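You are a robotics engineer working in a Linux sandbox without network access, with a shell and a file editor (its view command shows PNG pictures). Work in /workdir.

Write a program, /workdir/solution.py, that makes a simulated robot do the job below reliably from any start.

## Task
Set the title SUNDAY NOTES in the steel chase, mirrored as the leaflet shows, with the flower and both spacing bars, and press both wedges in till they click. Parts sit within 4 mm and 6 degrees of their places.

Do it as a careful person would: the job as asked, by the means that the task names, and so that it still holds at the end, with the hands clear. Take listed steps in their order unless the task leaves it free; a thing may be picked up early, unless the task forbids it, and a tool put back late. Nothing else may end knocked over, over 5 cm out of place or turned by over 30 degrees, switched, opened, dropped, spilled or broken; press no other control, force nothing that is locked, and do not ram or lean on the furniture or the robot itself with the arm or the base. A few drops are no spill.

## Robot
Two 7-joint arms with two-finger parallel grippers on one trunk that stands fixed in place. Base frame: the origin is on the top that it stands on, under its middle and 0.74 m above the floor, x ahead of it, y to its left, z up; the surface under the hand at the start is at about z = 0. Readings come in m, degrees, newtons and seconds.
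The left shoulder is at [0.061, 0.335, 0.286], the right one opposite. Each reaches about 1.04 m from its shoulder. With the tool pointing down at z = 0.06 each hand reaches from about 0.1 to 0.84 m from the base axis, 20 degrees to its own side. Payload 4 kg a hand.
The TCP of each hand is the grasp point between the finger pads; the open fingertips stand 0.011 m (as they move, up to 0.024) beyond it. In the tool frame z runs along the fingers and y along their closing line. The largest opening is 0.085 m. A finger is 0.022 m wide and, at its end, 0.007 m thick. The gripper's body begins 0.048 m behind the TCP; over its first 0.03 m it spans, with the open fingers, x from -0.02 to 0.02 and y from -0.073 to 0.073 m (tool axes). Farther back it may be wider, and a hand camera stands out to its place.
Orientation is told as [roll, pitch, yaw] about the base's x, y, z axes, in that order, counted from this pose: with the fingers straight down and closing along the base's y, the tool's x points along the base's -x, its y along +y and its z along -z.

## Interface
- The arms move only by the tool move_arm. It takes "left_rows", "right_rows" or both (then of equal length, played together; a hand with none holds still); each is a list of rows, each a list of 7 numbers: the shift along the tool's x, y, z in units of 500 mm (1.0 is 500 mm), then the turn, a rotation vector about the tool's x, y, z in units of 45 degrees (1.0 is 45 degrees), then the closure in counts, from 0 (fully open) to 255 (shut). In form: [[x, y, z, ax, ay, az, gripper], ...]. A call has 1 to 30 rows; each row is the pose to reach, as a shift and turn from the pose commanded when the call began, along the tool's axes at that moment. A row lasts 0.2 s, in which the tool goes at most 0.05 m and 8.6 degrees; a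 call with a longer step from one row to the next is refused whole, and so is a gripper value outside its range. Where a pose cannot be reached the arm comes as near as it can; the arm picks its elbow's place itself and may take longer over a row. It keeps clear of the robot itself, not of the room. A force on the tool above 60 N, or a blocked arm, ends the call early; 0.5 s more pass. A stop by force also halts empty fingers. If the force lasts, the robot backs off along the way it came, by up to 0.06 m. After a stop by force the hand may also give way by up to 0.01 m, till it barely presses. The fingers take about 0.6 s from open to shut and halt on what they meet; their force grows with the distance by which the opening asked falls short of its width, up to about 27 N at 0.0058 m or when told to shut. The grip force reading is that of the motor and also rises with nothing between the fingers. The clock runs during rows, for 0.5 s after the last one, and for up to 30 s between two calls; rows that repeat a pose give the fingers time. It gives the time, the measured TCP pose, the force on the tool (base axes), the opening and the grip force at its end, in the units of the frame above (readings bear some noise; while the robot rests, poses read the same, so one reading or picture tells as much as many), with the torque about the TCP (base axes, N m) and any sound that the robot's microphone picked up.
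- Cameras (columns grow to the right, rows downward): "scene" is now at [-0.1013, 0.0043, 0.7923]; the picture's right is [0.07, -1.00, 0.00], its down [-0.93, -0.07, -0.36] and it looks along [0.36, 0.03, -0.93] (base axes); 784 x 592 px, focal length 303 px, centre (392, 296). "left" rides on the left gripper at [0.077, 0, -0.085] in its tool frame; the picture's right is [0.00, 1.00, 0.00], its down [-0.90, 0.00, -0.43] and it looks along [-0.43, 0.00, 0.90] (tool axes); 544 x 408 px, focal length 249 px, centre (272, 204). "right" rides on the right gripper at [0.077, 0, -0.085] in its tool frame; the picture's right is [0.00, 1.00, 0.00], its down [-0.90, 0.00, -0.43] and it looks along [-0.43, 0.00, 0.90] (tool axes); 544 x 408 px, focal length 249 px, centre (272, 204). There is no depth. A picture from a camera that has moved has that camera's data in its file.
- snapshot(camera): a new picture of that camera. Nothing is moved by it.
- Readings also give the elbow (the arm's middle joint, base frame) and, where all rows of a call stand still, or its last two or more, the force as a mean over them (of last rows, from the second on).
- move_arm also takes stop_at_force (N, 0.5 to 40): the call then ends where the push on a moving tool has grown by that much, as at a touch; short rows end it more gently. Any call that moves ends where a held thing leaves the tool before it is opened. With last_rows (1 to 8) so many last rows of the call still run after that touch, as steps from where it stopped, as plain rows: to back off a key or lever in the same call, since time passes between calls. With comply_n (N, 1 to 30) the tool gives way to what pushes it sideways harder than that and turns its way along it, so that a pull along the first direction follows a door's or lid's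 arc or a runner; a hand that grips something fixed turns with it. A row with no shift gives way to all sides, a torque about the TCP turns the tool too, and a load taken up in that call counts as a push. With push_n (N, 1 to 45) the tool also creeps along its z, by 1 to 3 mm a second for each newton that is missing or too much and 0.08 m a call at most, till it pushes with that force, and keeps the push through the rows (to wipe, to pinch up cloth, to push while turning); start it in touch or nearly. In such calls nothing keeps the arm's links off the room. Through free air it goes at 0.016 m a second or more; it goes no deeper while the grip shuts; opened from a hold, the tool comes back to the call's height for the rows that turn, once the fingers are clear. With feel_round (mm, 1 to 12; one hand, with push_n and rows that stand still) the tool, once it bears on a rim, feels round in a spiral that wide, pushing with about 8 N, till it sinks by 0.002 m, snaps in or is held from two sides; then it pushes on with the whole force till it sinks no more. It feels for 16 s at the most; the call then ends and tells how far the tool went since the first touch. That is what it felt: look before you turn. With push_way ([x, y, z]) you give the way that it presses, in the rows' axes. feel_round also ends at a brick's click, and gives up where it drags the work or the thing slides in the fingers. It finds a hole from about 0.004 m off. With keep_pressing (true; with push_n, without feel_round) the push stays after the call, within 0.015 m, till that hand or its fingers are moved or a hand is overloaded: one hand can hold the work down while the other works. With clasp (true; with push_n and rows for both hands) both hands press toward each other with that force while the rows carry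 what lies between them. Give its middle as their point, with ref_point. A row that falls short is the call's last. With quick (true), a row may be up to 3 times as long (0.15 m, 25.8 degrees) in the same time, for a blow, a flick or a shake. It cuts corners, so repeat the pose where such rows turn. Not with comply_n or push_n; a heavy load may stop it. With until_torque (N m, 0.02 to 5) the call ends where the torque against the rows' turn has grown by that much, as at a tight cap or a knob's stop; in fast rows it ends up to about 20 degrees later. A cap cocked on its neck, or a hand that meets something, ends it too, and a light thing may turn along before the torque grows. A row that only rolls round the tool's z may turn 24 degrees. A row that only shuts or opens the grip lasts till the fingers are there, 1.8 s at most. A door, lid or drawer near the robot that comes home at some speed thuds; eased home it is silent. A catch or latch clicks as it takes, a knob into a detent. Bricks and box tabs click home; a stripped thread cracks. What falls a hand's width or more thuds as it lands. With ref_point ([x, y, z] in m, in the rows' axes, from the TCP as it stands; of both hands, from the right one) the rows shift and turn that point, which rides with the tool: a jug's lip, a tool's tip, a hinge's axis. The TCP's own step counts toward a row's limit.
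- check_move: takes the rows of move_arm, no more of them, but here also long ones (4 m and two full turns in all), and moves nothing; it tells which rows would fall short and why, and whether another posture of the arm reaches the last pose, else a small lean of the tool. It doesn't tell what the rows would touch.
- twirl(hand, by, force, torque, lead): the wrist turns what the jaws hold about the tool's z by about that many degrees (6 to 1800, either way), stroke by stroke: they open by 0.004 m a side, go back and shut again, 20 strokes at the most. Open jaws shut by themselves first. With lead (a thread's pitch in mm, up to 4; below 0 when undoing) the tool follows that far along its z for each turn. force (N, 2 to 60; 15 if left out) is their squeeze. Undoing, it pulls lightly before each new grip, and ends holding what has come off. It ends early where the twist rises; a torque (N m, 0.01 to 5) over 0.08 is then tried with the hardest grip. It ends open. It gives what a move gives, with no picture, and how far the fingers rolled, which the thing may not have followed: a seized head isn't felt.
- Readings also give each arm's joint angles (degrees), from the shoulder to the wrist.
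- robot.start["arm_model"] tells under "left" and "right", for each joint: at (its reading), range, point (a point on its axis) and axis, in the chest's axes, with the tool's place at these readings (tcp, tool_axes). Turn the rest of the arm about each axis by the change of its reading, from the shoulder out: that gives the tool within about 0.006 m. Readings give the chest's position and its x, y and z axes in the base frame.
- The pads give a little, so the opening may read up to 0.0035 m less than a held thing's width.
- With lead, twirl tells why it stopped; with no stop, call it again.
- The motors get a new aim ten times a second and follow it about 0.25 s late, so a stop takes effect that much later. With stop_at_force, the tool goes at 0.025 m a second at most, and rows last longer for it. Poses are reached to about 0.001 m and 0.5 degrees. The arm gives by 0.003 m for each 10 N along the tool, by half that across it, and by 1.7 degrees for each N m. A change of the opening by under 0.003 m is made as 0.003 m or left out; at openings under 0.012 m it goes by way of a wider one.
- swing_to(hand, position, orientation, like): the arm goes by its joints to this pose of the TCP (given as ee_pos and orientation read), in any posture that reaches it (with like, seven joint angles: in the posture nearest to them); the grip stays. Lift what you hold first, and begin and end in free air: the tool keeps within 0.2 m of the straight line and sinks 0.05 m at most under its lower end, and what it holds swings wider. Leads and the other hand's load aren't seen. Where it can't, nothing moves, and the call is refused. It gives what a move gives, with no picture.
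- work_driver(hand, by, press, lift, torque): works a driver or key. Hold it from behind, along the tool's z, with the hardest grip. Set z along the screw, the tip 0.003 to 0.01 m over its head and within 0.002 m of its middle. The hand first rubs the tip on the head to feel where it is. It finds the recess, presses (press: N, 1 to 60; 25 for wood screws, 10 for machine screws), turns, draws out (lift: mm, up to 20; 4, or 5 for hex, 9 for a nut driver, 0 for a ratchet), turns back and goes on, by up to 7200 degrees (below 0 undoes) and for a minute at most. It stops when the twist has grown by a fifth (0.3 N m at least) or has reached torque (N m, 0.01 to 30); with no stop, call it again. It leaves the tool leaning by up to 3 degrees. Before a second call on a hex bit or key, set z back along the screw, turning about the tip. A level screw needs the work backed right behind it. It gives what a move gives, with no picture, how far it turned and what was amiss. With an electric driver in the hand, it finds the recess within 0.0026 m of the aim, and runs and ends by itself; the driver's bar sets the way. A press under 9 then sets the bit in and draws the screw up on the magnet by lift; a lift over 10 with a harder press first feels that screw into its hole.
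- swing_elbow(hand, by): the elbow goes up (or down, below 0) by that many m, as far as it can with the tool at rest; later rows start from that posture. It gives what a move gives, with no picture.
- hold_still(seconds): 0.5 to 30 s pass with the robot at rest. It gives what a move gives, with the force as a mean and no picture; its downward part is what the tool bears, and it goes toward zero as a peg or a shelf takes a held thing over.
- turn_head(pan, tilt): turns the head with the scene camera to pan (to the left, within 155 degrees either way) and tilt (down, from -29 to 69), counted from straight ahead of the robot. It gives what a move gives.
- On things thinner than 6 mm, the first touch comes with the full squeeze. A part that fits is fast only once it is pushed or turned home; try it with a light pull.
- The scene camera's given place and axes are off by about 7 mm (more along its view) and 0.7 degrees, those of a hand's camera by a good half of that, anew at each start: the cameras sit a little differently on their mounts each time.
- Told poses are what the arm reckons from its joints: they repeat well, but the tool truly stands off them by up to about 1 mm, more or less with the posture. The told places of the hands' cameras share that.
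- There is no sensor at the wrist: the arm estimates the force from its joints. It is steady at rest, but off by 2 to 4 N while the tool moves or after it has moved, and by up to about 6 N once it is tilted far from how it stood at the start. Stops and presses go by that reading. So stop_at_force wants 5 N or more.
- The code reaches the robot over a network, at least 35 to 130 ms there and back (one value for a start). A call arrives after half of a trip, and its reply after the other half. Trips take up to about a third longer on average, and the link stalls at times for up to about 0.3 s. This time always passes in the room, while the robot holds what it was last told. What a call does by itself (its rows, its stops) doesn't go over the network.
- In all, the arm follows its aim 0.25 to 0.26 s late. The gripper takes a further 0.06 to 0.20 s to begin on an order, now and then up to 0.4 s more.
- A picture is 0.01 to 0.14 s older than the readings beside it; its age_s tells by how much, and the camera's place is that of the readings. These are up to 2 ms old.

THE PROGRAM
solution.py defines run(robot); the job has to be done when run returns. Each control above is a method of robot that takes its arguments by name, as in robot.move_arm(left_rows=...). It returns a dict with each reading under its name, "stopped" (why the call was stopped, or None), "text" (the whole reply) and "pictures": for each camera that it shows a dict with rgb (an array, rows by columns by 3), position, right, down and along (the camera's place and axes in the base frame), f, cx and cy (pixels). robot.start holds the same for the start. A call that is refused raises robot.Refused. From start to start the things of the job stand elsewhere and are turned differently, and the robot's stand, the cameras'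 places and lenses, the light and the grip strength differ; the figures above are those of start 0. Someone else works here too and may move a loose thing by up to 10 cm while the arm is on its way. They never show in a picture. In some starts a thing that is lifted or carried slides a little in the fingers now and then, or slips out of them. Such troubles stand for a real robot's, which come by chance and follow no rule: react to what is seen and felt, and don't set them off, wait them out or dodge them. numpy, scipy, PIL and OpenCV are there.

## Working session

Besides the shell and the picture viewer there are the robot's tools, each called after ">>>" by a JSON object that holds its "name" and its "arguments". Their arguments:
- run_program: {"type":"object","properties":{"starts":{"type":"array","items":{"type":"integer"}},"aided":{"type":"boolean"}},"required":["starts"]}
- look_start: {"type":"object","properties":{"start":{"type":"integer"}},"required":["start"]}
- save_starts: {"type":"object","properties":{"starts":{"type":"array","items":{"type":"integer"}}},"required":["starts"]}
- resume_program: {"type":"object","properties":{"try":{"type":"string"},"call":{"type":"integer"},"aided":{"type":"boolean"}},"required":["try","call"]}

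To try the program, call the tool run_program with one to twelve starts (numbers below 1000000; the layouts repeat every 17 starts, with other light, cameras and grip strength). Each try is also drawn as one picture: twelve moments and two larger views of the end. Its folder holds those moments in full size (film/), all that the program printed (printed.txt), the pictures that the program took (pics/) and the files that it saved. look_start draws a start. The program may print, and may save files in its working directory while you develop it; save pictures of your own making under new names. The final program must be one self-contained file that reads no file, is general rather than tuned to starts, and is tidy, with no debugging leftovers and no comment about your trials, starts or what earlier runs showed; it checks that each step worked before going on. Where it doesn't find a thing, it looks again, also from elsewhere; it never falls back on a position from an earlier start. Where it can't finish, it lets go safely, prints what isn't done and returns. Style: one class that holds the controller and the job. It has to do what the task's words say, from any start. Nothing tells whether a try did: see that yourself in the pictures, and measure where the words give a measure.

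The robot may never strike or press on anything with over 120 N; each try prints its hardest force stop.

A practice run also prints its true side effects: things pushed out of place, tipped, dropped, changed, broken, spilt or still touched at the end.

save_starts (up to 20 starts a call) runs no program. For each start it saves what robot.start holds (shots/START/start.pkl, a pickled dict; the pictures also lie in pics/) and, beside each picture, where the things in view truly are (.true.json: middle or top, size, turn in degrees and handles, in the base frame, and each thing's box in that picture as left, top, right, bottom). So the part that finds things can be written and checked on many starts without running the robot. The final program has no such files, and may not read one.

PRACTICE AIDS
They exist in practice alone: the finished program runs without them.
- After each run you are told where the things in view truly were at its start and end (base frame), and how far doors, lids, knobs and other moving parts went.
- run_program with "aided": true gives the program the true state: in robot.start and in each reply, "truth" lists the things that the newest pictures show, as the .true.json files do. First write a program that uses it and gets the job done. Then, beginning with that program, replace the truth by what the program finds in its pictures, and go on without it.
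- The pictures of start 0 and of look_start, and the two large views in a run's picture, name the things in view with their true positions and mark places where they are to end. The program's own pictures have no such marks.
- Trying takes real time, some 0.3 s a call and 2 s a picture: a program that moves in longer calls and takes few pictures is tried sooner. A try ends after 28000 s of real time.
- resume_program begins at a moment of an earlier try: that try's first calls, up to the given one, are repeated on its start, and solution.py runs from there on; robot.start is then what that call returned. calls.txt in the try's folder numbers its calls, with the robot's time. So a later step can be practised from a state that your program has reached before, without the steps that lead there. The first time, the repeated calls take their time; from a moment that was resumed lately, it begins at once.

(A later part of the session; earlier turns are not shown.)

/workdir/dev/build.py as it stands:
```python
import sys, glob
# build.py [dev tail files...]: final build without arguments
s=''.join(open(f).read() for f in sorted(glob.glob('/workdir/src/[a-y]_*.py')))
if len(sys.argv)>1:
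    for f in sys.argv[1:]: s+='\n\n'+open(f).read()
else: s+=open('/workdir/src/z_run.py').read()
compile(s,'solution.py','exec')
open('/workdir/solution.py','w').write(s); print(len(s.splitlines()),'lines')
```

```bash
cd /workdir && cat src/f_see.py src/g_hands.py
```

```text
    # ------------------------------------------------------------ looking

    def view(self, camera, picture=None):
        """A new picture, with the camera's true place, what of the robot hides it, and colours against the table's."""
        if picture is None:
            self.call('snapshot', camera=camera)
            picture = self.state['pictures'][camera]
        view = make_view(picture)
        view.camera = camera
        self.lenses[camera] = {'f': view.f, 'centre': view.centre, 'size': view.size}
        if camera == 'scene':
            view.cover = [*self.trunk_boxes()[:-1], *self.arm_boxes('left'), *self.arm_boxes('right')]
        else:
            view.tool = view.pose @ inv(CAMERA_MOUNT)
            self.camera_offsets[camera].append(self.tool(camera)[:3, 3] - view.tool[:3, 3])
            view.tool[:3, 3] += np.mean(self.camera_offsets[camera], 0)
            if camera not in self.mounts:
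                self.mounts[camera] = camera_mount(view)[0]
            view.pose = view.tool @ self.mounts[camera]
            opening = self.load[camera].width if self.load[camera] else self.state[camera + '_grip_width']
            view.cover = [*self.trunk_boxes(), *gripper_boxes(view.tool, opening)]
        if camera not in self.colours:
            if self.chase is None:
                self.colours[camera] = table_colour(view, grid(np.arange(0, 0.55, 0.015), np.arange(-0.3, 0.3, 0.015), [0]))
            else:
                self.colours[camera] = table_colour(view, self.table_points(0.015), self.room_boxes())
        view.logs, view.tones = view.logs - self.colours[camera], {}
        return view

    def table_points(self, spacing):
        return mapped(self.chase, grid(*[np.arange(low + spacing, high, spacing) for low, high in zip(*TABLE)], [0]))

    def scan(self, picture=None):
        """Finds the chase and the leaflet with the head's camera, which turns to either side if need be."""
        ahead, tilt = self.robot.start['head pan, tilt']
        for pan in (ahead, ahead + 30, ahead - 30):
            if abs(self.state['head pan, tilt'][0] - pan) > 1:
                self.call('turn_head', pan=pan, tilt=tilt)
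            self.overview, picture = self.view('scene', picture), None
            chase = find_chase(self.overview)
            if chase is not None:
                leaflet, share = find_leaflet(self.overview, chase)
                self.chase = self.scene_chase = chase
                self.leaflet = leaflet if share > 0.3 or self.leaflet is None else self.leaflet
                return True
        return False

    def sight_chase(self, hand):
        """Looks at the whole chase with a hand, whose own errors then go into its idea of where the chase is."""
        for distances in ((0.22, 0.26, 0.3), (0.28, 0.34), (0.2,)):
            view = self.look_at('chase', self.chase @ shift(z=RIM / 2), distances, [hand])
            found = view and find_chase(view)
            if found is not None and near(found, self.chase, 0.06, 10):
                self.chase = self.chases[hand] = self.fit_chase(view, found, 0.004)
                return view
        return None

    def fit_chase(self, view, pose, lengthwise, boxes=()):
        """The chase's pose in a view, near a given one; `lengthwise` tells how far it may stray along x."""
        sigma = np.array([lengthwise, 0.002, 0.0003, 0.002, 0.002, 0.02])
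        pose, share = fit_edges([view], chase_edges, pose, sigma, (3, 3, 2, 2), [*self.part_boxes(), *boxes])
        if share < 0.3:
            raise RuntimeError('the chase does not show where it should')
        return frame(at=pose[:3, 3]) @ turn('z', yaw_of(pose))

    def notice(self, view):
        """Brings the list of loose parts up to date with a picture."""
        boxes = self.room_boxes()
        seated, old = self.seated_parts(), list(self.parts)
        found = [new for new in find_parts(view, self.chase, boxes, seated)
                 if not any(new.kind == part.kind and apart(new.pose, part.pose)[0] < 0.01 for part in seated)]
        for new in sorted(found, key=lambda part: not part.sure):
            alike = [part for part in (old if new.sure else self.parts) if colour_of(part.kind) == colour_of(new.kind)]
            twin = min(alike, key=lambda part: distance_to(part, new), default=None)
            if twin is None or distance_to(twin, new) > (0.004 if new.sure and twin.sure
                                                        and twin.quality < ALL_ROUND else 0.022):
                self.parts.append(Record(**vars(new), looks=0, fails=0))
                continue
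            old = [part for part in old if part is not twin]
            if twin.sure and 'merit' in vars(new) and (twin.kind, abs(twin.pose[2, 2]) > 0.7) in (('wedge', 1), ('bar', 0)):
                same = judged(view, twin.kind, twin.pose, boxes)
                new = same if same.fits and same.merit > new.merit - 0.35 else new
            if (new.sure, 1.25 * new.quality) >= (twin.sure, twin.quality):
                vars(twin).update(vars(new))
        for part in old:
            poses = [shift(*step) @ part.pose for step in grid(*[(-0.012, 0.012)] * 2, [0])]
            if min(in_sight(view, part.kind, pose, boxes) for pose in poses) < 0.9:
                continue
            if view.f / norm(view.pose[:3, 3] - part.pose[:3, 3]) > LEAST_SCALE:
                same = judged(view, part.kind, part.pose, [*boxes, *boxes_of(seated), *self.rim_boxes()])
                if same.fits and part.kind != 'block':
                    part.pose, part.sure = same.pose, True
                else:
                    self.forget(part)
            elif part.sure and in_sight(view, part.kind, part.pose, [*boxes, *boxes_of([*found, *seated])]) > 0.9:
                self.forget(part)

    def knows(self, part):
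        return any(part is known for known in self.parts)

    def forget(self, part):
        self.parts = [known for known in self.parts if known is not part]

    def look_at(self, kind, pose, distances=(0.17, 0.22), hands=HANDS):
        """Brings a hand's camera over a thing, as straight above it as may be. Returns the view, or None."""
        yaw, lean, slant, distance = grid(np.arange(0, 360, 30), (0, 15, -15, 30, -30, 45, 60), (8, 22, 33), distances).T
        sight = distance[:, None] * np.c_[-np.sin(np.radians(slant)), 0 * slant, np.cos(np.radians(slant))]
        tools = frame(at=pose[:3, 3]) @ turn('z', yaw) @ FINGERS_DOWN @ turn('y', lean) \
            @ frame(at=-CAMERA_MOUNT[:3, 3] - sight)
        costs = ((lean - slant) / 25) ** 2 + np.abs(lean) / 60 + 8 * distance + slant / 60
        choices = []
        for hand in hands:
            clear = self.hand_gap(hand, tools, shape_of(FULL_OPENING)) > 0.012
            fine = (index for index in np.argsort(costs) if clear[index] and len(self.free_postures(hand, tools[index]))
                    and self.would_show(hand, tools[index], kind, pose))
            choices += [(costs[index] + self.toil(hand, tools[index]), hand, index) for index in islice(fine, 30)]
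        for _, hand, index in sorted(choices)[:10]:
            self.opening[hand] = FULL_OPENING
            if self.travel(hand, tools[index]):
                return self.view(hand)
        return None

    def would_show(self, hand, tool, kind, pose):
        view = Record(pose=tool @ CAMERA_MOUNT, **self.lenses[hand], cover=gripper_boxes(tool, FULL_OPENING))
        boxes = [*self.trunk_boxes(), *self.room_boxes()]
        return all(in_sight(view, kind, shift(*step) @ pose, boxes) > 0.9 for step in grid(*[(-0.008, 0.008)] * 2, [0]))

    def examine(self, part):
        """Takes a close look at a part, and more from other sides if it may not simply stand on the table."""
        part.looks += 1
        distances = ((0.17, 0.22), (0.2, 0.26), (0.15,))[part.looks % 3 - 1]
        view = self.look_at(part.kind, part.pose, distances) or self.look_at('block', part.pose)
        if view:
            self.notice(view)
            if self.knows(part) and (self.suspect(part) if part.sure else part.looks > 1):
                self.puzzle_out(part, view)

    def in_the_way(self, part):
        return gap(corners_of(part.kind, part.pose), 0, [(self.chase, (*OUTSIDE, 1), 0)]) < 0.008

    def suspect(self, part):
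        """Whether one view is too little to go by for a part."""
        return part.quality < ALL_ROUND and (part.fails or self.in_the_way(part) or not face_up(part))

    def puzzle_out(self, part, view):
        """Finds a part's pose from views all round it, however it leans and whatever it lies on."""
        hand, views, pivot = view.camera, [view], shift(*part.pose[:3, 3])
        start = inv(pivot) @ self.aim[hand]
        for azimuth in turn('z', yaw_of(start) + np.array([0, 120, 240])):
            for tool in pivot @ azimuth @ turn('x', [20, 12]) @ inv(azimuth) @ start:
                if self.would_show(hand, tool, 'block', part.pose) and self.sweep_to(hand, tool):
                    views.append(self.view(hand))
                    break
        known = [*self.seated_parts(), *(each for each in self.parts if each.sure and each is not part)]
        charts = [make_chart(view, self.chase, self.room_boxes(), known) for view in views]
        if len(charts) > 1:
            kind, pose = tumbled(charts, part.kind if part.kind in RESTING_SIDES else 'block', part.pose[:3, 3],
                                 [*boxes_of(known), *self.rim_boxes()])
            if pose is not None:
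                vars(part).update(kind=kind, pose=pose, sure=True, quality=ALL_ROUND)

    def survey(self):
        """Looks over the table with the head, both arms being out of the way."""
        for hand in HANDS:
            self.park(hand)
        view = self.view('scene')
        view.pose = self.chase @ inv(self.scene_chase) @ view.pose
        self.notice(view)
        return view

    def comb(self):
        """Looks over the whole table with the hands' cameras, one place at a time, the least seen first."""
        places = mapped(self.chase, grid(np.arange(-0.6, 0.61, 0.15), np.arange(-0.28, 0.36, 0.12), [0.01]))
        while len(places):
            hidden = ~visible(self.overview, places, self.room_boxes())
            place = places[(norm(places - self.chase[:3, 3], axis=1) - 0.3 * hidden).argmin()]
            view = self.look_at('block', shift(*place), (0.26, 0.3))
            left = norm(places - place, axis=1) > 0.01
            if view:
                self.notice(view)
                left &= np.array([in_sight(view, 'bar', shift(*spot)) < 1 for spot in places])
                yield
            places = places[left]

    # ------------------------------------------------------------ choosing grasps

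    def toil(self, hand, tool):
        """How much work it is to bring the tool to a pose; infinite where the arm cannot get there."""
        joints = self.free_postures(hand, tool)
        work = effort(self.joints(hand), joints) / 2 + strain(self.arms[hand], joints)
        return work.min(initial=np.inf) + 0.4 * (other(hand) in self.busy)

    def holds(self, part, pose, grasps):
        """The grasps with which a hand can take a part that lies at a pose, the best first."""
        pose = grounded(part.kind, pose)
        poses = twins(part.kind, pose) if pose[2, 2] > 0.7 else [pose]
        choices = []
        for pose, grasp, hand in product(poses, grasps, HANDS):
            tool = pose @ grasp.pose
            toil = self.toil(hand, tool)
            if toil == np.inf or not len(self.free_postures(hand, tool @ HOVER)):
                continue
            way = np.array([tool, tool @ shift(z=-0.015), tool @ HOVER])
            spare = next((spare for spare in (0.016, 0.008)
                          if self.hand_gap(hand, way, shape_of(grasp.width + spare), part).min() > 0.0002), None)
            standoff = spare and next((step for step in STANDOFFS if len(self.free_postures(hand, tool @ step))
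                                       and self.hand_gap(hand, tool @ step, shape_of(0.05)) > 0.008), None)
            tries = sum(near(tool, aim, 0.015, 20) + near(tool, aim, 0.03, 360) for used, aim in self.failed
                        if used == hand)
            if standoff is not None and tries < 4:
                choices.append(Record(hand=hand, pose=pose, grasp=grasp, opening=grasp.width + spare, standoff=standoff,
                                      load=Record(kind=part.kind, width=grasp.width, pose=squared(inv(grasp.pose))),
                                      cost=grasp.cost + toil + (spare < 0.01) + tries / 2))
        return sorted(choices, key=lambda hold: hold.cost)

    def can_put(self, hand, part, width, tools):
        return all(len(self.free_postures(hand, tool)) for tool in (tools[0], tools[-1])) \
            and self.hand_gap(hand, np.array(tools), shape_of(width + 0.004), part).min() > 0

    def setting_holds(self, part, pose):
        """The holds with which a part can go straight into the next slot of its kind."""
        kind, slot = next((entry for entry in SLOTS[self.seated:] if entry[0] == part.kind), SLOTS[0])
        way = self.chase @ slot @ way_in(kind)[[0, -1]]
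        choices = [hold for hold in self.holds(part, pose, setting_grasps(kind, slot)) if hold.hand in self.chases
                   and self.can_put(hold.hand, part, hold.grasp.width, way @ hold.grasp.pose)]
        for hold in choices:
            hold.targets, hold.purpose = [way @ hold.grasp.pose], 'set'
            hold.cost += self.toil(hold.hand, hold.targets[0][0]) / 2
        return sorted(choices, key=lambda hold: hold.cost)

    def shifting_holds(self, part, pose, roll, wanted=lambda pose: True):
        """The holds with which a part can be moved, or rolled by a quarter turn, to wanted poses on free spots."""
        spots = self.free_spots(part.kind, part)
        grasps = (rolling_grasps if roll else moving_grasps)(part.kind, pose)
        for hold in self.holds(part, pose, grasps)[:24]:
            hold.rest, hold.purpose = hold.grasp.box @ turn('y', -90 * roll), 'roll' if roll else 'move'
            places = self.places_for(hold.hand, hold.load, hold.rest, hold.pose @ hold.grasp.pose, spots, part)
            hold.spots = list(islice((place for place in places if not near(place, pose, 0.04, 25) and wanted(place)), 3))
            hold.targets = [[shift(z=0.025) @ tool, tool] for tool in (spot @ hold.grasp.pose for spot in hold.spots)]
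            if hold.spots:
                yield hold

    def turning_holds(self, part, pose, wanted=lambda pose: True):
        """The holds with which a part that is not face up gets a quarter turn; a bar is tipped over where it lies."""
        if part.kind != 'bar':
            yield from self.shifting_holds(part, pose, True, wanted)
            return
        for hold in self.holds(part, pose, tipping_grasps(pose)):
            hold.targets, hold.purpose = [frame(at=[(0, 0, 0.025), (0, 0, 0.01)]) @ hold.pose @ hold.grasp.tipped], 'tip'
            if self.can_put(hold.hand, part, hold.grasp.width + 0.004, hold.targets[0]):
                yield hold

    def dragging_holds(self, part):
        """The holds with which a part that no fingers fit around can be dragged to where it has more room."""
        boxes = [*self.part_boxes(part), *self.rim_boxes(), *self.trunk_boxes(0.04), *self.room_boxes()]
        ways = mapped(turn('z', np.arange(0, 360, 15)), [(0.02, 0, 0), (0.04, 0, 0)]).reshape(-1, 1, 3)
        rooms = gap(corners_of(part.kind, part.pose) + np.linspace(0, ways, 9), 0, boxes)
        gains = (rooms[-1] - rooms[0]) * (rooms.min(0) > np.minimum(rooms[0], 0.002) - 0.001)
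        for hold in self.holds(part, part.pose, dragging_grasps(part.kind, part.pose)) if gains.max() > 0.005 else ():
            hold.way, hold.purpose = ways[gains.argmax(), 0], 'drag'
            yield hold

    def free_spots(self, kind, skip=None):
        """Poses on the table or on a board with room for a part and a hand around them, and how awkward each is."""
        size = HALF_SIZES[kind] * (1, 1, 0) if kind == 'bar' else np.array([0.017, 0.017, 0])
        choices = grid(np.arange(-0.42, 0.43, 0.035), np.arange(-0.245, 0.18, 0.035), [0], np.arange(0, 360, 30))
        spots = self.chase @ frame(at=choices[:, :3]) @ turn('z', choices[:, 3])
        points = mapped(spots, grid(np.linspace(-1, 1, 5), (-1, 0, 1), [0]) * (size + (0.012, 0.012, 0)))
        blue = sample(tone(self.overview, 'blue'), project(self.overview, points))
        table, board = (np.abs(blue) < 0.13).mean(1), ((blue > 0.2) & (blue < 0.6)).mean(1)
        spots[:, 2, 3] += BOARD * (board > table)
        boxes = [*self.part_boxes(skip), *self.rim_boxes(), (self.chase, (*POCKET, RIM), 0)]
        tall = gap(points, 0, [*self.trunk_boxes(), *self.room_boxes()])
        room = np.minimum(gap(points, 0, boxes), tall - 0.05)
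        reach = np.array([norm(spots[:, :2, 3] - arm.points[1, :2], axis=1) for arm in self.arms.values()])
        awkward = np.maximum(0, np.abs(reach - 0.47) - 0.1)
        costs = norm(choices[:, :2], axis=1) + 4 * awkward.min(0) + awkward.max(0) - 4 * np.minimum(room, 0.04) \
            - 2 * np.minimum(tall, 0.15) + 0.05 * board
        fine = visible(self.overview, points).all(1) & (np.minimum(table, board) < 0.1) & (room > 0.012)
        return Record(poses=spots[fine], costs=costs[fine])

    def places_for(self, hand, load, rest, start, spots, skip=None):
        """Poses on free spots, with the part's frame `rest` level, at which a hand can leave its load."""
        poses = spots.poses @ shift(z=np.abs(rest[:3, 2]) @ HALF_SIZES[load.kind]) @ inv(rest)
        tools = poses @ inv(load.pose)
        wrists = norm(tools[:, :3, 3] - WRIST_LENGTH * tools[:, :3, 2] - self.arms[hand].points[1], axis=1)
        distances, angles = apart(start, tools)
        costs = spots.costs + distances / 3 + angles / 600 + 3 * np.maximum(0, np.abs(wrists - 0.52) - 0.12)
        fine = (poses[index] for index in np.argsort(costs)[:300] if self.can_put(
            hand, skip, load.width + 0.012, [shift(z=0.025) @ tools[index], tools[index] @ HOVER, tools[index]]))
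        return islice(fine, 30)

    def leads_on(self, part, hold, joints):
        """Whether a tool path leads from a grasp, made in a given posture, to one of the hold's targets."""
        tool, shape = hold.pose @ hold.grasp.pose, shape_of(0, hold.load)
        return any(any(self.routes(hold.hand, joints, [tool, *target], shape, part)) for target in hold.targets)

    def handy(self, part, pose):
        """Whether a part that lay at a pose could be set, or else rolled, from there without lifting it high."""
        if pose[2, 2] > 0.7 and part.kind == 'block':
            return True
        holds = self.setting_holds(part, pose) if pose[2, 2] > 0.7 else self.turning_holds(part, pose)
        for hold in islice(holds, 3):
            joints = self.free_postures(hold.hand, hold.pose @ hold.grasp.pose)
            if self.leads_on(part, hold, joints[strain(self.arms[hold.hand], joints).argmin()]):
                return True
        return False

    # ------------------------------------------------------------ taking and putting down

    def approach(self, part, holds, low):
        """Brings a hand near a part for the first of some holds to which there is a way, and returns that hold.

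        If the part is to stay low, the arm takes a posture from which it can carry it along a tool path.
        """
        for hold in islice(holds, 8):
            tool, self.opening[hold.hand] = hold.pose @ hold.grasp.pose, hold.opening
            suits = partial(self.leads_on, part, hold) if low else None
            if self.travel(hold.hand, tool @ hold.standoff, [tool @ HOVER, tool], suits):
                return hold
        return None

    def take(self, part, hold):
        """Measures a part in two pictures, grips it and lifts it. Tells if it lay as planned for."""
        hand, kind, grasp = hold.hand, part.kind, hold.grasp
        views, before = [self.view(hand)], part.pose
        self.failed.append((hand, hold.pose @ grasp.pose))
        self.notice(views[0])
        pose = min(twins(kind, part.pose), key=lambda twin: apart(hold.pose, twin)[1])
        if part.kind != kind or not self.knows(part) or apart(hold.pose, pose)[1] > 15:
            return False
        boxes = [*self.part_boxes(part), *self.rim_boxes()]
        starts = grid(*[(0, -0.003, 0.003)] * 2, [0]) if part.pose is before else [(0, 0, 0)]
        pose = fit_part(views, kind, pose, looseness(pose, 0.002, 0.05), boxes, starts)[0]
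        self.go(hand, [levelled(kind, pose) @ grasp.pose @ HOVER])
        views.append(self.view(hand))
        pose = fit_part(views, kind, pose, looseness(pose, 0.004, 0.15), boxes)[0]
        pose, share = fit_part(views, kind, levelled(kind, pose), looseness(pose, 0.004, 1e-4), boxes)
        part.sure, part.quality = False, 0
        if share < 0.5:
            part.fails, part.looks = part.fails + 1, 0
            return False
        part.pose = pose = grounded(kind, pose, -0.001)
        tool = pose @ grasp.pose
        self.go(hand, [tool @ shift(z=-0.03)])
        self.go(hand, [tool], step=0.005, stop_at_force=12)
        self.set_opening(hand, 0)
        self.load[hand] = Record(kind=kind, width=grasp.width, pose=squared(inv(self.tool(hand)) @ pose))
        self.forget(part)
        if kind == 'block' and 0.016 < self.state[hand + '_grip_width'] < 0.034:
            self.load[hand].width = self.state[hand + '_grip_width']
        if kind == 'bar' and abs(abs(self.state[hand + '_grip_width'] - grasp.width) - 0.004) < 0.001:
            part = self.let_go(hand, 0.012)
            part.pose, part.sure = max(part.pose @ turn('x', [90, -90]), key=lambda pose: pose[2, 2]), True
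            return False
        self.check_grip(hand)
        self.go(hand, [shift(z=0.015) @ self.aim[hand]], step=0.008)
        self.check_grip(hand)
        self.failed.pop()
        return True

    def holding(self, hand):
        return -0.0055 < self.state[hand + '_grip_width'] - self.load[hand].width < 0.0045

    def check_grip(self, hand):
        if not self.holding(hand):
            raise RuntimeError(f'the {self.load[hand].kind} is not in the {hand} hand')

    def let_go(self, hand, spare):
        """Opens the fingers and draws them back. The part counts as a loose one that lies where it was left."""
        load, self.load[hand] = self.load[hand], None
        part = loose(load.kind, self.tool(hand) @ load.pose)
        self.parts.append(part)
        self.set_opening(hand, load.width + spare)
        self.move(hand, [self.aim[hand] @ shift(z=-0.02)], step=0.01)
        return part

    def tip_over(self, hand, tool):
        """Stands a bar on one of its lower edges, leaning so far that it falls flat once the fingers are gone."""
        if not self.travel(hand, shift(z=0.025) @ tool, [shift(z=0.01) @ tool]):
            raise RuntimeError('no way to tip the bar over')
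        self.check_grip(hand)
        self.move(hand, [shift(z=-0.001) @ tool], step=0.002, stop_at_force=6)
        part = self.let_go(hand, 0.005)
        part.pose = resting('bar', turn('z', yaw_of(part.pose)), part.pose[:3, 3])
        self.move(hand, [shift(z=0.04) @ self.aim[hand]])

    def drag(self, part, hold):
        """Drags a part along under the shut fingers; where it ends is to be seen anew."""
        self.go(hold.hand, [hold.pose @ hold.grasp.pose @ HOVER])
        self.press(hold.hand, hold.pose @ hold.grasp.top, 8, hold.way)
        vars(part).update(vars(loose(part.kind, shift(*hold.way) @ part.pose)), fails=part.fails + 1)

    def put_aside(self, hand, rest, planned=()):
        """Puts the load down with its frame `rest` level, at one of some planned poses or else on any free spot."""
        load = self.load[hand]
        poses = [*planned, *islice(self.places_for(hand, load, rest, self.aim[hand], self.free_spots(load.kind)), 8)]
        for go_to, pose in product((self.sweep_to, self.swing_over), poses):
            tool = pose @ inv(load.pose)
            if self.can_put(hand, None, load.width + 0.012, [tool]) and go_to(hand, shift(z=0.025) @ tool, [tool]):
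                self.check_grip(hand)
                self.move(hand, [shift(z=0.008) @ tool], step=0.005, stop_at_force=12)
                self.move(hand, [shift(z=-0.001) @ tool], step=0.002, stop_at_force=8)
                self.check_grip(hand)
                if self.tool(hand)[2, 3] - tool[2, 3] > 0.012:
                    self.parts.append(loose('block', pose))
                    raise RuntimeError(f'something lies under the {load.kind}')
                part = self.let_go(hand, 0.016)
                part.pose, part.sure = pose, load.kind != 'block'
                return
        raise RuntimeError(f'no room to put the {load.kind} down')
```

```bash
cd /workdir && cat src/h_job.py src/z_run.py; cat dev/trace.py; cat dev/sum.sh dev/story.sh
```

```text
    # ------------------------------------------------------------ setting

    def seated_parts(self):
        return [Record(kind=kind, pose=self.chase @ slot) for kind, slot in SLOTS[:self.seated]]

    def measure_load(self, hand, view):
        """Finds how the part lies in the fingers now."""
        load = self.load[hand]
        pose, grip = view.tool @ load.pose, shift(*(inv(load.pose) @ shift(z=0.018))[:3, 3])
        if load.kind == 'bar':
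            sigma, starts = np.array([0.0005, 0.0007, 0.0003, 0.005, 0.02, 0.005]), [(0, 0, 0)]
        else:
            sigma = np.array([0.003, 0.0007, 0.001, 0.01, 0.1, 0.01])
            starts = grid((0, -0.003, 0.003), [0], (0, -0.004)) @ pose[:3, :3].T
        pose, share = fit_part([view], load.kind, pose, sigma, (), starts, grip)
        flipped = pose @ turn('x', 180)
        if load.kind == 'wedge' and fit_part([view], 'wedge', flipped, sigma, (), starts)[1] > share + 0.1:
            load.pose = inv(view.tool) @ flipped
            raise RuntimeError('the wedge is upside down')
        if share < 0.45:
            raise RuntimeError(f'the {load.kind} has shifted in the hand')
        load.pose = inv(view.tool) @ pose

    def guide(self, hand, poses, slack=0.003):
        """Moves the load gently through some poses; it may meet something only that near to one of them."""
        for tool in poses @ inv(self.load[hand].pose):
            stopped = self.move(hand, [tool], step=0.003, stop_at_force=15)
            self.check_grip(hand)
            if stopped and apart(tool, self.tool(hand))[0] > slack:
                raise RuntimeError(stopped)

    def feel(self, hand, seat, goal):
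        """Moves the load towards a pose in a slot's frame till it meets something, and returns its pose there."""
        load = self.load[hand]
        stopped = self.move(hand, [seat @ goal @ inv(load.pose)], step=0.001, stop_at_force=8)
        pose = inv(seat) @ self.tool(hand) @ load.pose
        self.check_grip(hand)
        if not (stopped or apart(pose, goal)[0] > 0.0015) or apart(pose, goal)[0] > 0.008:
            raise RuntimeError(f'the {load.kind} does not touch where it should')
        return pose

    def lay_bar(self, hand, seat):
        """Lines a bar up against the letters, lowers its free end, feels for the rim with it and lowers the other."""
        self.guide(hand, seat @ np.array([slanted(-4, -8, 26, 26), slanted(-4, -8, 16, 16), slanted(-4, -2, 16, 16)]))
        touch = self.feel(hand, seat, slanted(-4, 3.5, 16, 16) @ turn('z', 0.5))
        if touch[2, 3] > 0.018:
            raise RuntimeError('the bar rests on something')
        seat = seat @ shift(y=touch[1, 3] - 0.0006) @ turn('z', yaw_of(touch))
        self.guide(hand, seat @ np.array([slanted(-4, 0, 16, 16), slanted(-4, 0, 16, 0), slanted(-2, 0, 15, 0)]))
        touch = self.feel(hand, seat, slanted(6, 0, 15, 0))
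        self.guide(hand, seat @ shift(x=touch[0, 3] - 0.0005) @ way_in('bar')[-1:])

    def set_part(self, hand):
        """Carries the load into the next slot, and checks that it sits there."""
        kind, slot = SLOTS[self.seated]
        load, way = self.load[hand], way_in(kind)
        tools = self.chase @ slot @ way @ inv(load.pose)
        if not self.travel(hand, tools[0], tools[-1:]):
            raise RuntimeError(f'no way to the slot of the {kind}')
        self.check_grip(hand)
        view = self.view(hand)
        self.measure_load(hand, view)
        self.chase = self.fit_chase(view, self.chases[hand], 0.0002, [(view.tool @ load.pose, HALF_SIZES[kind], 0.001)])
        seat = self.chase @ slot
        if kind == 'bar':
            self.lay_bar(hand, seat)
        else:
            self.guide(hand, seat @ way[1:], 0.009 if kind == 'wedge' else 0.003)
        part = self.let_go(hand, 0.005)
        if kind == 'wedge':
            return self.drive_in(hand, part)
        self.move(hand, [shift(z=0.025) @ self.aim[hand]])
        if not self.sits(self.view(hand), self.seated):
            raise RuntimeError(f'the {kind} does not sit in its place')
        return self.count_in(part)

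    def drive_in(self, hand, wedge):
        """Presses the wedge that stands in the next slot, harder each time, till it has clicked."""
        for force in (20, 28, 36):
            self.press(hand, self.chase @ SLOTS[self.seated][1] @ shift(z=HALF_SIZES['wedge'][2]), force)
            if self.clicked:
                self.move(hand, [shift(z=0.025) @ self.aim[hand]])
                return self.count_in(wedge)
        raise RuntimeError('the wedge does not click')

    def count_in(self, part):
        """Notes that a part sits in the next slot. A full row is to be inspected before its bar goes in."""
        self.forget(part)
        self.seated, self.detours, self.clicked = self.seated + 1, 0, False
        self.in_doubt |= self.seated < len(SLOTS) and SLOTS[self.seated][0] == 'bar'

    def press(self, hand, spot, force, way=(0, 0, 0)):
        """Presses down on a spot with the lowest edge of the shut fingers, along a way if given, and lifts them."""
        rot = self.aim[hand][:3, :3]
        tool = frame(rot, spot[:3, 3]) @ shift(0.009 * np.clip(rot[2, 0] / 0.08, -1, 1), 0, -tip_reach(0.012))
        self.go(hand, [shift(z=0.015) @ tool])
        self.set_opening(hand, 0)
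        self.move(hand, [shift(z=-0.002) @ tool], step=0.002, stop_at_force=8)
        start, end = self.aim[hand], shift(*way) @ self.aim[hand]
        poses = [*[start] * 3, *between(start, end, 3 + int(norm(way) / 0.005))]
        self.call('move_arm', **self.rows(hand, poses), push_n=force, push_way=(-rot[2]).tolist())
        self.call('move_arm', **self.rows(hand, between(start, shift(z=0.035) @ start, 7)))
        self.aim[hand] = self.tool(hand)

    def sits(self, view, index):
        """Whether a view shows a part in its slot. A block may stand a little out of its row: the bar lines it up."""
        kind, seat = SLOTS[index][0], self.chase @ SLOTS[index][1]
        others = [part for place, part in enumerate(self.seated_parts()) if place != index]
        boxes = [*boxes_of(others), *self.rim_boxes()]
        if kind not in OUTLINES:
            inset = HALF_SIZES[kind] - (0.003, 0.003, 0)
            top = mapped(seat, inset * grid(*[np.linspace(-1, 1, 20)] * 2, [1]))
            coloured = sample(tone(view, colour_of(kind)), project(view, top[visible(view, top, boxes)])) > 0.5
            return coloured.sum() > 0.9 * len(coloured)
        starts = [(0, 0, 0), -0.004 * seat[:3, 1]]
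        pose, share = fit_part([view], kind, seat, looseness(seat, 0.002, 0.03), boxes, starts)
        out = np.clip(offset(seat, pose)[1], -0.0025, 0)
        return share > 0.45 and near(seat @ shift(y=out), pose, 0.0035, 5) and sign_match(view, kind, pose) > 0.5

    def inspect(self):
        """Looks over the chase. Parts that do not show in their places are set anew, unless they are shut in."""
        self.in_doubt, self.astray = False, [index for index in range(self.seated) if SLOTS[index][0] != 'wedge']
        for distances in ((0.18, 0.22), (0.15,), (0.25,)):
            view = self.astray and self.look_at('bar', self.chase @ shift(z=RIM), distances, list(self.chases))
            if view:
                self.chase = self.fit_chase(view, self.chase, 0.002)
                self.astray = [index for index in self.astray if not self.sits(view, index)]
                for kind, slot in SLOTS[self.seated:self.seated + 1]:
                    if kind == 'wedge' and self.sits(view, self.seated):
                        self.parts.append(Record(**{**vars(loose(kind, self.chase @ slot)), 'sure': True}))
        open_row = [index for index in self.astray if all(kind in OUTLINES for kind, _ in SLOTS[index + 1:self.seated])]
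        if open_row:
            self.parts += [loose(part.kind, part.pose) for part in self.seated_parts()[open_row[0]:]]
            self.seated, self.astray = open_row[0], []

    # ------------------------------------------------------------ the job

    def choose(self, kind):
        """A loose part of a kind, or a block that lies so that its sign does not show."""
        for _ in chain([None], self.searches()):
            while True:
                sure = [part for part in self.parts if part.sure and part.kind == kind]
                vague = [part for part in self.parts if not part.sure and part.looks < 3
                         and colour_of(part.kind) == colour_of(kind)]
                sure.sort(key=lambda part: (part.fails, not face_up(part), apart(self.chase, part.pose)[0]))
                if sure and not (sure[0].fails and vague):
                    return sure[0]
                if not vague:
                    break
                here = next((self.aim[hand] for hand in self.busy), self.chase)
                self.examine(min(vague, key=lambda part: (part.looks, part.kind != kind, apart(here, part.pose)[0])))
            for part in self.parts:
                if part.sure and part.kind == 'block' and kind in OUTLINES:
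                    return part
        self.mishaps += MOST_MISHAPS // 2
        raise RuntimeError(f'the {kind} is nowhere to be seen')

    def searches(self):
        yield self.survey()
        yield from self.comb()

    def options(self, part, due):
        """Lists of holds for a part, the best first, each with whether the part is to stay low on its way.

        A part that is due is set, and one that is not face up is rolled; else it goes to a handier spot first.
        """
        verdicts = {}

        def handy(pose):
            key = tuple(np.round(pose[:3], 3).ravel() + 0.0)
            if key not in verdicts:
                verdicts[key] = self.handy(part, pose)
            return verdicts[key]

        def onward():
            if face_up(part):
                return self.setting_holds(part, part.pose) if due else []
            return self.turning_holds(part, part.pose, handy)

        yield onward(), True
        if self.detours < 2 or not due:
            yield self.shifting_holds(part, part.pose, False, handy), True
        yield onward(), False
        yield self.shifting_holds(part, part.pose, False, handy), False
        if not face_up(part):
            yield self.turning_holds(part, part.pose), False
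        yield self.shifting_holds(part, part.pose, False), False
        if part.fails < 6:
            yield self.dragging_holds(part), False

    def advance(self):
        """Does the next thing that has to be done: clears the chase, or brings the next part nearer to its slot."""
        kind, slot = SLOTS[self.seated]
        strays = [part for part in self.parts if self.in_the_way(part) and (part.sure or part.looks < 3)]
        if self.in_doubt and not strays:
            return self.inspect()
        part = min(strays, key=lambda stray: (stray.fails, stray.kind == kind)) if strays else self.choose(kind)
        if not part.sure or (self.suspect(part) and part.looks < 2):
            return self.examine(part)
        placed = part.kind == kind and any(near(self.chase @ slot, twin, 0.003, 4) for twin in twins(kind, part.pose))
        if placed and kind != 'wedge':
            return self.count_in(part)
        for holds, low in self.options(part, part.kind == kind and len(strays) < 2):
            hold = self.approach(part, holds, low)
            if hold:
                break
        else:
            vars(part).update(vars(loose(part.kind, part.pose)), fails=part.fails + 1)
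            self.failed.clear()
            raise RuntimeError(f'no hand can take the {part.kind}')
        if placed and hold.purpose == 'set':
            return self.drive_in(hold.hand, part)
        if hold.purpose == 'drag':
            return self.drag(part, hold)
        if not self.take(part, hold):
            return None
        if hold.purpose == 'set':
            return self.set_part(hold.hand)
        if hold.purpose == 'tip':
            return self.tip_over(hold.hand, part.pose @ hold.grasp.tipped)
        self.detours += not strays and hold.purpose == 'move'
        return self.put_aside(hold.hand, hold.rest, hold.spots)

    def recover(self):
        """After a mishap: gets the hand clear and empty, and notes where a lost part may lie."""
        for hand in self.busy:
            load = self.load[hand]
            self.in_doubt |= bool(norm((self.aim[hand] - self.chase)[:2, 3]) < 0.15)
            if load and not self.holding(hand):
                pose = resting(load.kind, np.eye(4), (self.aim[hand] @ load.pose)[:3, 3])
                self.parts.append(loose(load.kind, pose))
                self.load[hand] = None
                self.set_opening(hand, max(load.width, self.state[hand + '_grip_width']) + 0.008)
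            self.move(hand, [raised(self.aim[hand], self.shape(hand))], step=0.015)
            if self.load[hand]:
                self.put_aside(hand, upright_frames(self.aim[hand] @ load.pose)[0])

    def get_bearings(self):
        """Finds the chase and the leaflet, calibrates the cameras and looks over the table."""
        pictures = self.robot.start['pictures']
        if not self.scan(pictures['scene']):
            for hand in HANDS:
                self.move(hand, [shift(-0.1, -0.1 * self.arms[hand].side, 0.05) @ self.aim[hand]], stop_at_force=15)
                self.resting[hand] = self.joints(hand)
            if not self.scan():
                raise RuntimeError('the chase is nowhere to be seen')
        for hand in HANDS:
            self.view(hand, pictures[hand])
        for hand in HANDS:
            self.park(hand)
        self.scan()
        hands = sorted(HANDS, key=lambda hand: -self.toil(hand, self.chase @ shift(z=0.1) @ FINGERS_DOWN))
        views = [view for view in map(self.sight_chase, hands) if view]
        if not views:
            raise RuntimeError('neither hand finds the chase')
        correction = self.chase @ inv(self.scene_chase)
        self.leaflet, self.overview.pose = correction @ self.leaflet, correction @ self.overview.pose
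        for view in (self.overview, *views):
            self.notice(view)

    def attempt(self, step, *arguments):
        """Runs a step and tells if it went well."""
        try:
            step(*arguments)
            return True
        except (RuntimeError, self.robot.Refused) as trouble:
            print('Trouble:', trouble)
            self.mishaps += 1
            return False

    def wind_up(self, hand):
        """Leaves an arm empty and clear of the work."""
        if self.load[hand]:
            self.move(hand, [shift(z=-self.aim[hand][2, 3]) @ self.aim[hand]], step=0.005, stop_at_force=8)
            self.let_go(hand, 0.016)
        if self.chase is not None and not self.attempt(self.park, hand):
            self.move(hand, [raised(self.aim[hand], self.shape(hand), 0.12)], stop_at_force=15)

    def work(self):
        if self.attempt(self.get_bearings):
            for _ in range(MOST_STEPS):
                if self.seated < len(SLOTS) and self.mishaps < MOST_MISHAPS and not self.attempt(self.advance):
                    while not self.attempt(self.recover) and self.mishaps < MOST_MISHAPS:
                        continue
            if not any(self.load.values()):
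                self.attempt(self.inspect)
        for hand in sorted(HANDS, key=lambda hand: not self.load[hand]):
            self.attempt(self.wind_up, hand)
        undone = [NAMES.get(kind, kind) for index, (kind, _) in enumerate(SLOTS)
                  if index >= self.seated or index in self.astray]
        print('Not set: ' + ', '.join(undone) if undone else 'The title is set, and both wedges have clicked.')


def run(robot):
    Typesetter(robot).work()
import pickle, time, traceback, os
np.set_printoptions(suppress=True,linewidth=200,precision=1)
TN={'letter %s block'%k.lower():k for k in WIDTHS}; TN.update({'flower block':'*','spacing bar':'bar','locking wedge':'wedge'})
LOG=open('trace.txt','w')
def log(*a): print(*a,file=LOG,flush=True)
LAST=[0]
def fit_part(*a,_f=fit_part,**k):
    LAST[0]=_f(*a,**k); return LAST[0]
class Dev(Typesetter):
    n=0; views=[]; clicks=0
    def t(self): return '%4.0f'%self.state['time_s']
    def call(self,name,**k):
        r=super().call(name,**k)
        extra={key:v for key,v in self.state.items() if 'hear' in key}
        if 'push_n' in k: h=[x for x in HANDS if x+'_rows' in k][0]; log(self.t(),'   push',k.get('push_n'),'z %.1f'%(1e3*self.state[h+'_ee_pos'][2]),np.array(self.state[h+'_force']))
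        if r or extra: log(self.t(),'   !',name,(r or '')[:70],extra or '')
        self.clicks+='snap' in str(extra)
        for key in extra: del self.state[key]
        return r
    def view(self,camera,picture=None):
        v=super().view(camera,picture)
        if picture is None: self.n+=1; picture=self.state['pictures'][camera]
        v.n=self.n
        pickle.dump(dict(pic=picture,pose=v.pose,tool=getattr(v,'tool',None),cover=v.cover,colour=self.colours[camera],chase=self.chase,leaflet=self.leaflet,seated=self.seated,parts=self.parts,load=self.load,camera=camera),open('v%03d.pkl'%self.n,'wb'))
        return v
    def rel(self,pose): return (inv(self.chase)@pose)[:3,3]*1e3
    def notice(self,view):
        super().notice(view); log(self.t(),'  v%d:'%view.n,' '.join(p.kind+('' if p.sure else '?') for p in self.parts))
    def examine(self,part):
        log(self.t(),'examine',part.kind,self.rel(part.pose),part.looks); super().examine(part)
    def puzzle_out(self,part,view):
        n=self.n; a=(part.kind,part.pose.copy()); c=time.process_time(); super().puzzle_out(part,view); tr=self.truth(view.camera,part)
        pickle.dump(dict(views=list(range(n,self.n+1)),kind=a[0],pose=a[1],known=[p for p in self.parts if p.sure and p is not part],truth=tr),open('p%03d.pkl'%n,'wb'))
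        log(self.t(),'  PUZZLE v%d-%d'%(n,self.n),a[0],'->',part.kind,part.quality==ALL_ROUND,self.rel(part.pose),np.round(part.pose[2,:3],2).tolist(),'tilt %.0f'%np.degrees(np.arccos(part.pose[2,2].clip(-1,1))),tr and ('true',TN[tr['name']],self.rel(shift(*tr['centre'])),round(tr['tilt'])),'cpu %.0f'%(time.process_time()-c))
    def truth(self,camera,part):
        t=[x for x in self.state.get('truth') or [] if x['name'] in TN and colour_of(TN[x['name']])==colour_of(part.kind)]
        return min(t,key=lambda x:norm(x['centre']-part.pose[:3,3]),default=None)
    def swing(self,hand,stops):
        t=self.state['time_s']; super().swing(hand,stops); log(self.t(),'  swing','LOADED' if self.load[hand] else '',hand,'%.0f s'%(self.state['time_s']-t))
    def take(self,part,hold):
        g=hold.pose@hold.grasp.pose
        log(self.t(),'take',part.kind,hold.hand,self.rel(part.pose),hold.purpose.upper(),'lean %.0f cost %.1f'%(np.degrees(np.arccos(min(1,-g[2,2]))),hold.cost))
        r=super().take(part,hold)
        log(self.t(),'  taken',r,'v%d'%self.n,part.pose[:3,3]*1e3,'tilt %.1f'%np.degrees(np.arccos(min(1,np.abs(part.pose[2,:3]).max()))),'width %.1f'%(1e3*self.state[hold.hand+'_grip_width'])); return r
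    def drag(self,part,hold):
        a=self.rel(part.pose); super().drag(part,hold); self.state={**self.state,**self.robot.snapshot(camera=hold.hand)}; tr=self.truth(hold.hand,part)
        log(self.t(),'DRAG',part.kind,hold.hand,a,'->',self.rel(part.pose),'true',tr and (self.rel(shift(*tr['centre'])),tr['tilt']))
    def put_aside(self,hand,*a):
        super().put_aside(hand,*a); log(self.t(),'  put aside',self.rel(self.parts[-1].pose))
    def measure_load(self,hand,view):
        a=self.load[hand].pose; super().measure_load(hand,view); o=offset(a,self.load[hand].pose); log(self.t(),'  v%d load moved'%view.n,o[:3]*1e3,np.degrees(o[3:]))
    def fit_chase(self,view,pose,*b):
        r=super().fit_chase(view,pose,*b); o=offset(pose,r); log(self.t(),'  v%d chase'%view.n,o[:3]*1e3,'%.2f'%np.degrees(o[5])); return r
    def move(self,hand,corners,*a,**k):
        r=super().move(hand,corners,*a,**k); l=self.load[hand]
        if r and 'short' in r: log('     short:',offset(corners[-1],self.tool(hand))[:3]*1e3,self.joints(hand),np.array(self.state[hand+'_force']),[(k,str(v)[:150]) for k,v in self.state.items() if k not in self.robot.start and not any(w in k for w in ('taken','allow','mean','stopped in'))])
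        if l and k.get('stop_at_force')==15 and l.kind in ('bar','wedge'):
            o=offset(self.chase@SLOTS[self.seated][1],self.tool(hand)@l.pose); log(self.t(),'    at',o[:3]*1e3,np.degrees(o[3:]),'force',np.array(self.state[hand+'_force'])@self.chase[:3,:3])
        return r
    def let_go(self,hand,spare):
        f=np.array(self.state[hand+'_force']); p=super().let_go(hand,spare); o=offset(self.chase@SLOTS[self.seated][1],p.pose)
        if norm(o[:3])<0.02: log(self.t(),'  let go',o[:3]*1e3,np.degrees(o[3:]),'force',f@self.chase[:3,:3])
        return p
    def inspect(self):
        self.quiet=[]; n=self.seated; super().inspect(); q=np.array(self.quiet or [[0]*4]); self.quiet=None
        log(self.t(),'inspect v%d'%self.n,n,'->',self.seated,self.astray,'worst mm %.1f yaw %.1f'%tuple(q[:,:2].max(0)),'share %.2f match %.2f'%tuple(q[:,2:].min(0)))
    def feel(self,hand,seat,goal):
        r=super().feel(hand,seat,goal); log(self.t(),'    felt',r[:3,3]*1e3,'%.2f'%yaw_of(r),'force',np.array(self.state[hand+'_force'])@self.chase[:3,:3]); return r
    quiet=None
    def sits(self,view,index):
        kind,slot=SLOTS[index]; r=super().sits(view,index); p,s=LAST[0]
        if kind not in OUTLINES:
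            if self.quiet is None or (kind=='bar' and not r): log(self.t(),'  v%d sits'%view.n,kind,r)
            return r
        if self.quiet is not None: o=offset(self.chase@slot,p); self.quiet.append((1e3*norm(o[:3]),abs(np.degrees(o[5])),s,sign_match(view,kind,p))); return r
        o=offset(self.chase@slot,p); log(self.t(),'  v%d sits'%view.n,kind,r,o[:3]*1e3,np.degrees(o[3:]),round(s,2),'%.2f'%sign_match(view,kind,p) if kind in OUTLINES else ''); return r
    def attempt(self,step,*a):
        def s(*a):
            try: step(*a)
            except (RuntimeError,self.robot.Refused):
                log(self.t(),'TROUBLE',traceback.format_exc().splitlines()[-1][:90],[l.split()[-1] for l in traceback.format_exc().splitlines() if l.startswith('  File')][1:]); raise
        return super().attempt(s,*a)
DEV=Dev
def run(robot):
    d=DEV(robot)
    try: d.work()
    except Exception: log(traceback.format_exc()); print(traceback.format_exc()[-600:])
    T=robot.snapshot(camera='scene').get('truth') or []; E=[]
    for k,s in SLOTS[:d.seated]:
        P=d.chase@s; c=[t for t in T if TN.get(t['name'])==k]
        if c:
            t=min(c,key=lambda t:norm(t['centre']-P[:3,3])); sym=180 if k in REVERSIBLE else 360
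            E.append((1e3*norm(t['centre']-P[:3,3]),abs((t['yaw']-yaw_of(P)+sym/2)%sym-sym/2),t['tilt']))
    print('truth of',len(E),'worst mm/yaw/tilt',np.max(E,0) if E else '','clicks',d.clicks)
    print('seated',d.seated,'time',d.t(),'pictures',d.n,'cpu %.0f'%time.process_time())
#!/bin/bash
# compact story of a run: dev/sum.sh runs/NNN_startS [all]
for r in "$@"; do echo "== $r"; grep -E 'TROUBLE|short:|LOADED|taken False|False \[|Error|!' $r/trace.txt | grep -v "heard': 'snap" | sed 's/RuntimeError: //; s/; the comm.*\[/ [/; s/stopped in row [0-9]* //' | cut -c1-${W:-170} | head -${N:-12}; done
#!/bin/bash
# what came of each drop
for r in "$@"; do echo "== $r"; awk '/DROP/{d=1} d&&/DROP|TROUBLE|PUZZLE| take |taken False|inspect|Error/{if($0!~/dropped/)print} d&&/sits .* True|snap/{d=0}' $r/trace.txt | sed 's/RuntimeError: //; s/; the comm.*\[/ [/; s/  */ /g; s/array//g; s/ cost.*//; s/worst mm.*//' | cut -c1-${W:-130} | head -${N:-60}; done
```

```bash
cd /workdir && python dev/build.py dev/trace.py && ls runs | tail -3 && df -h /workdir | tail -1
```

```text
2091 lines
029_start21
117_start12
118_start12
/dev/vda        252G   11G   71G  14% /
```

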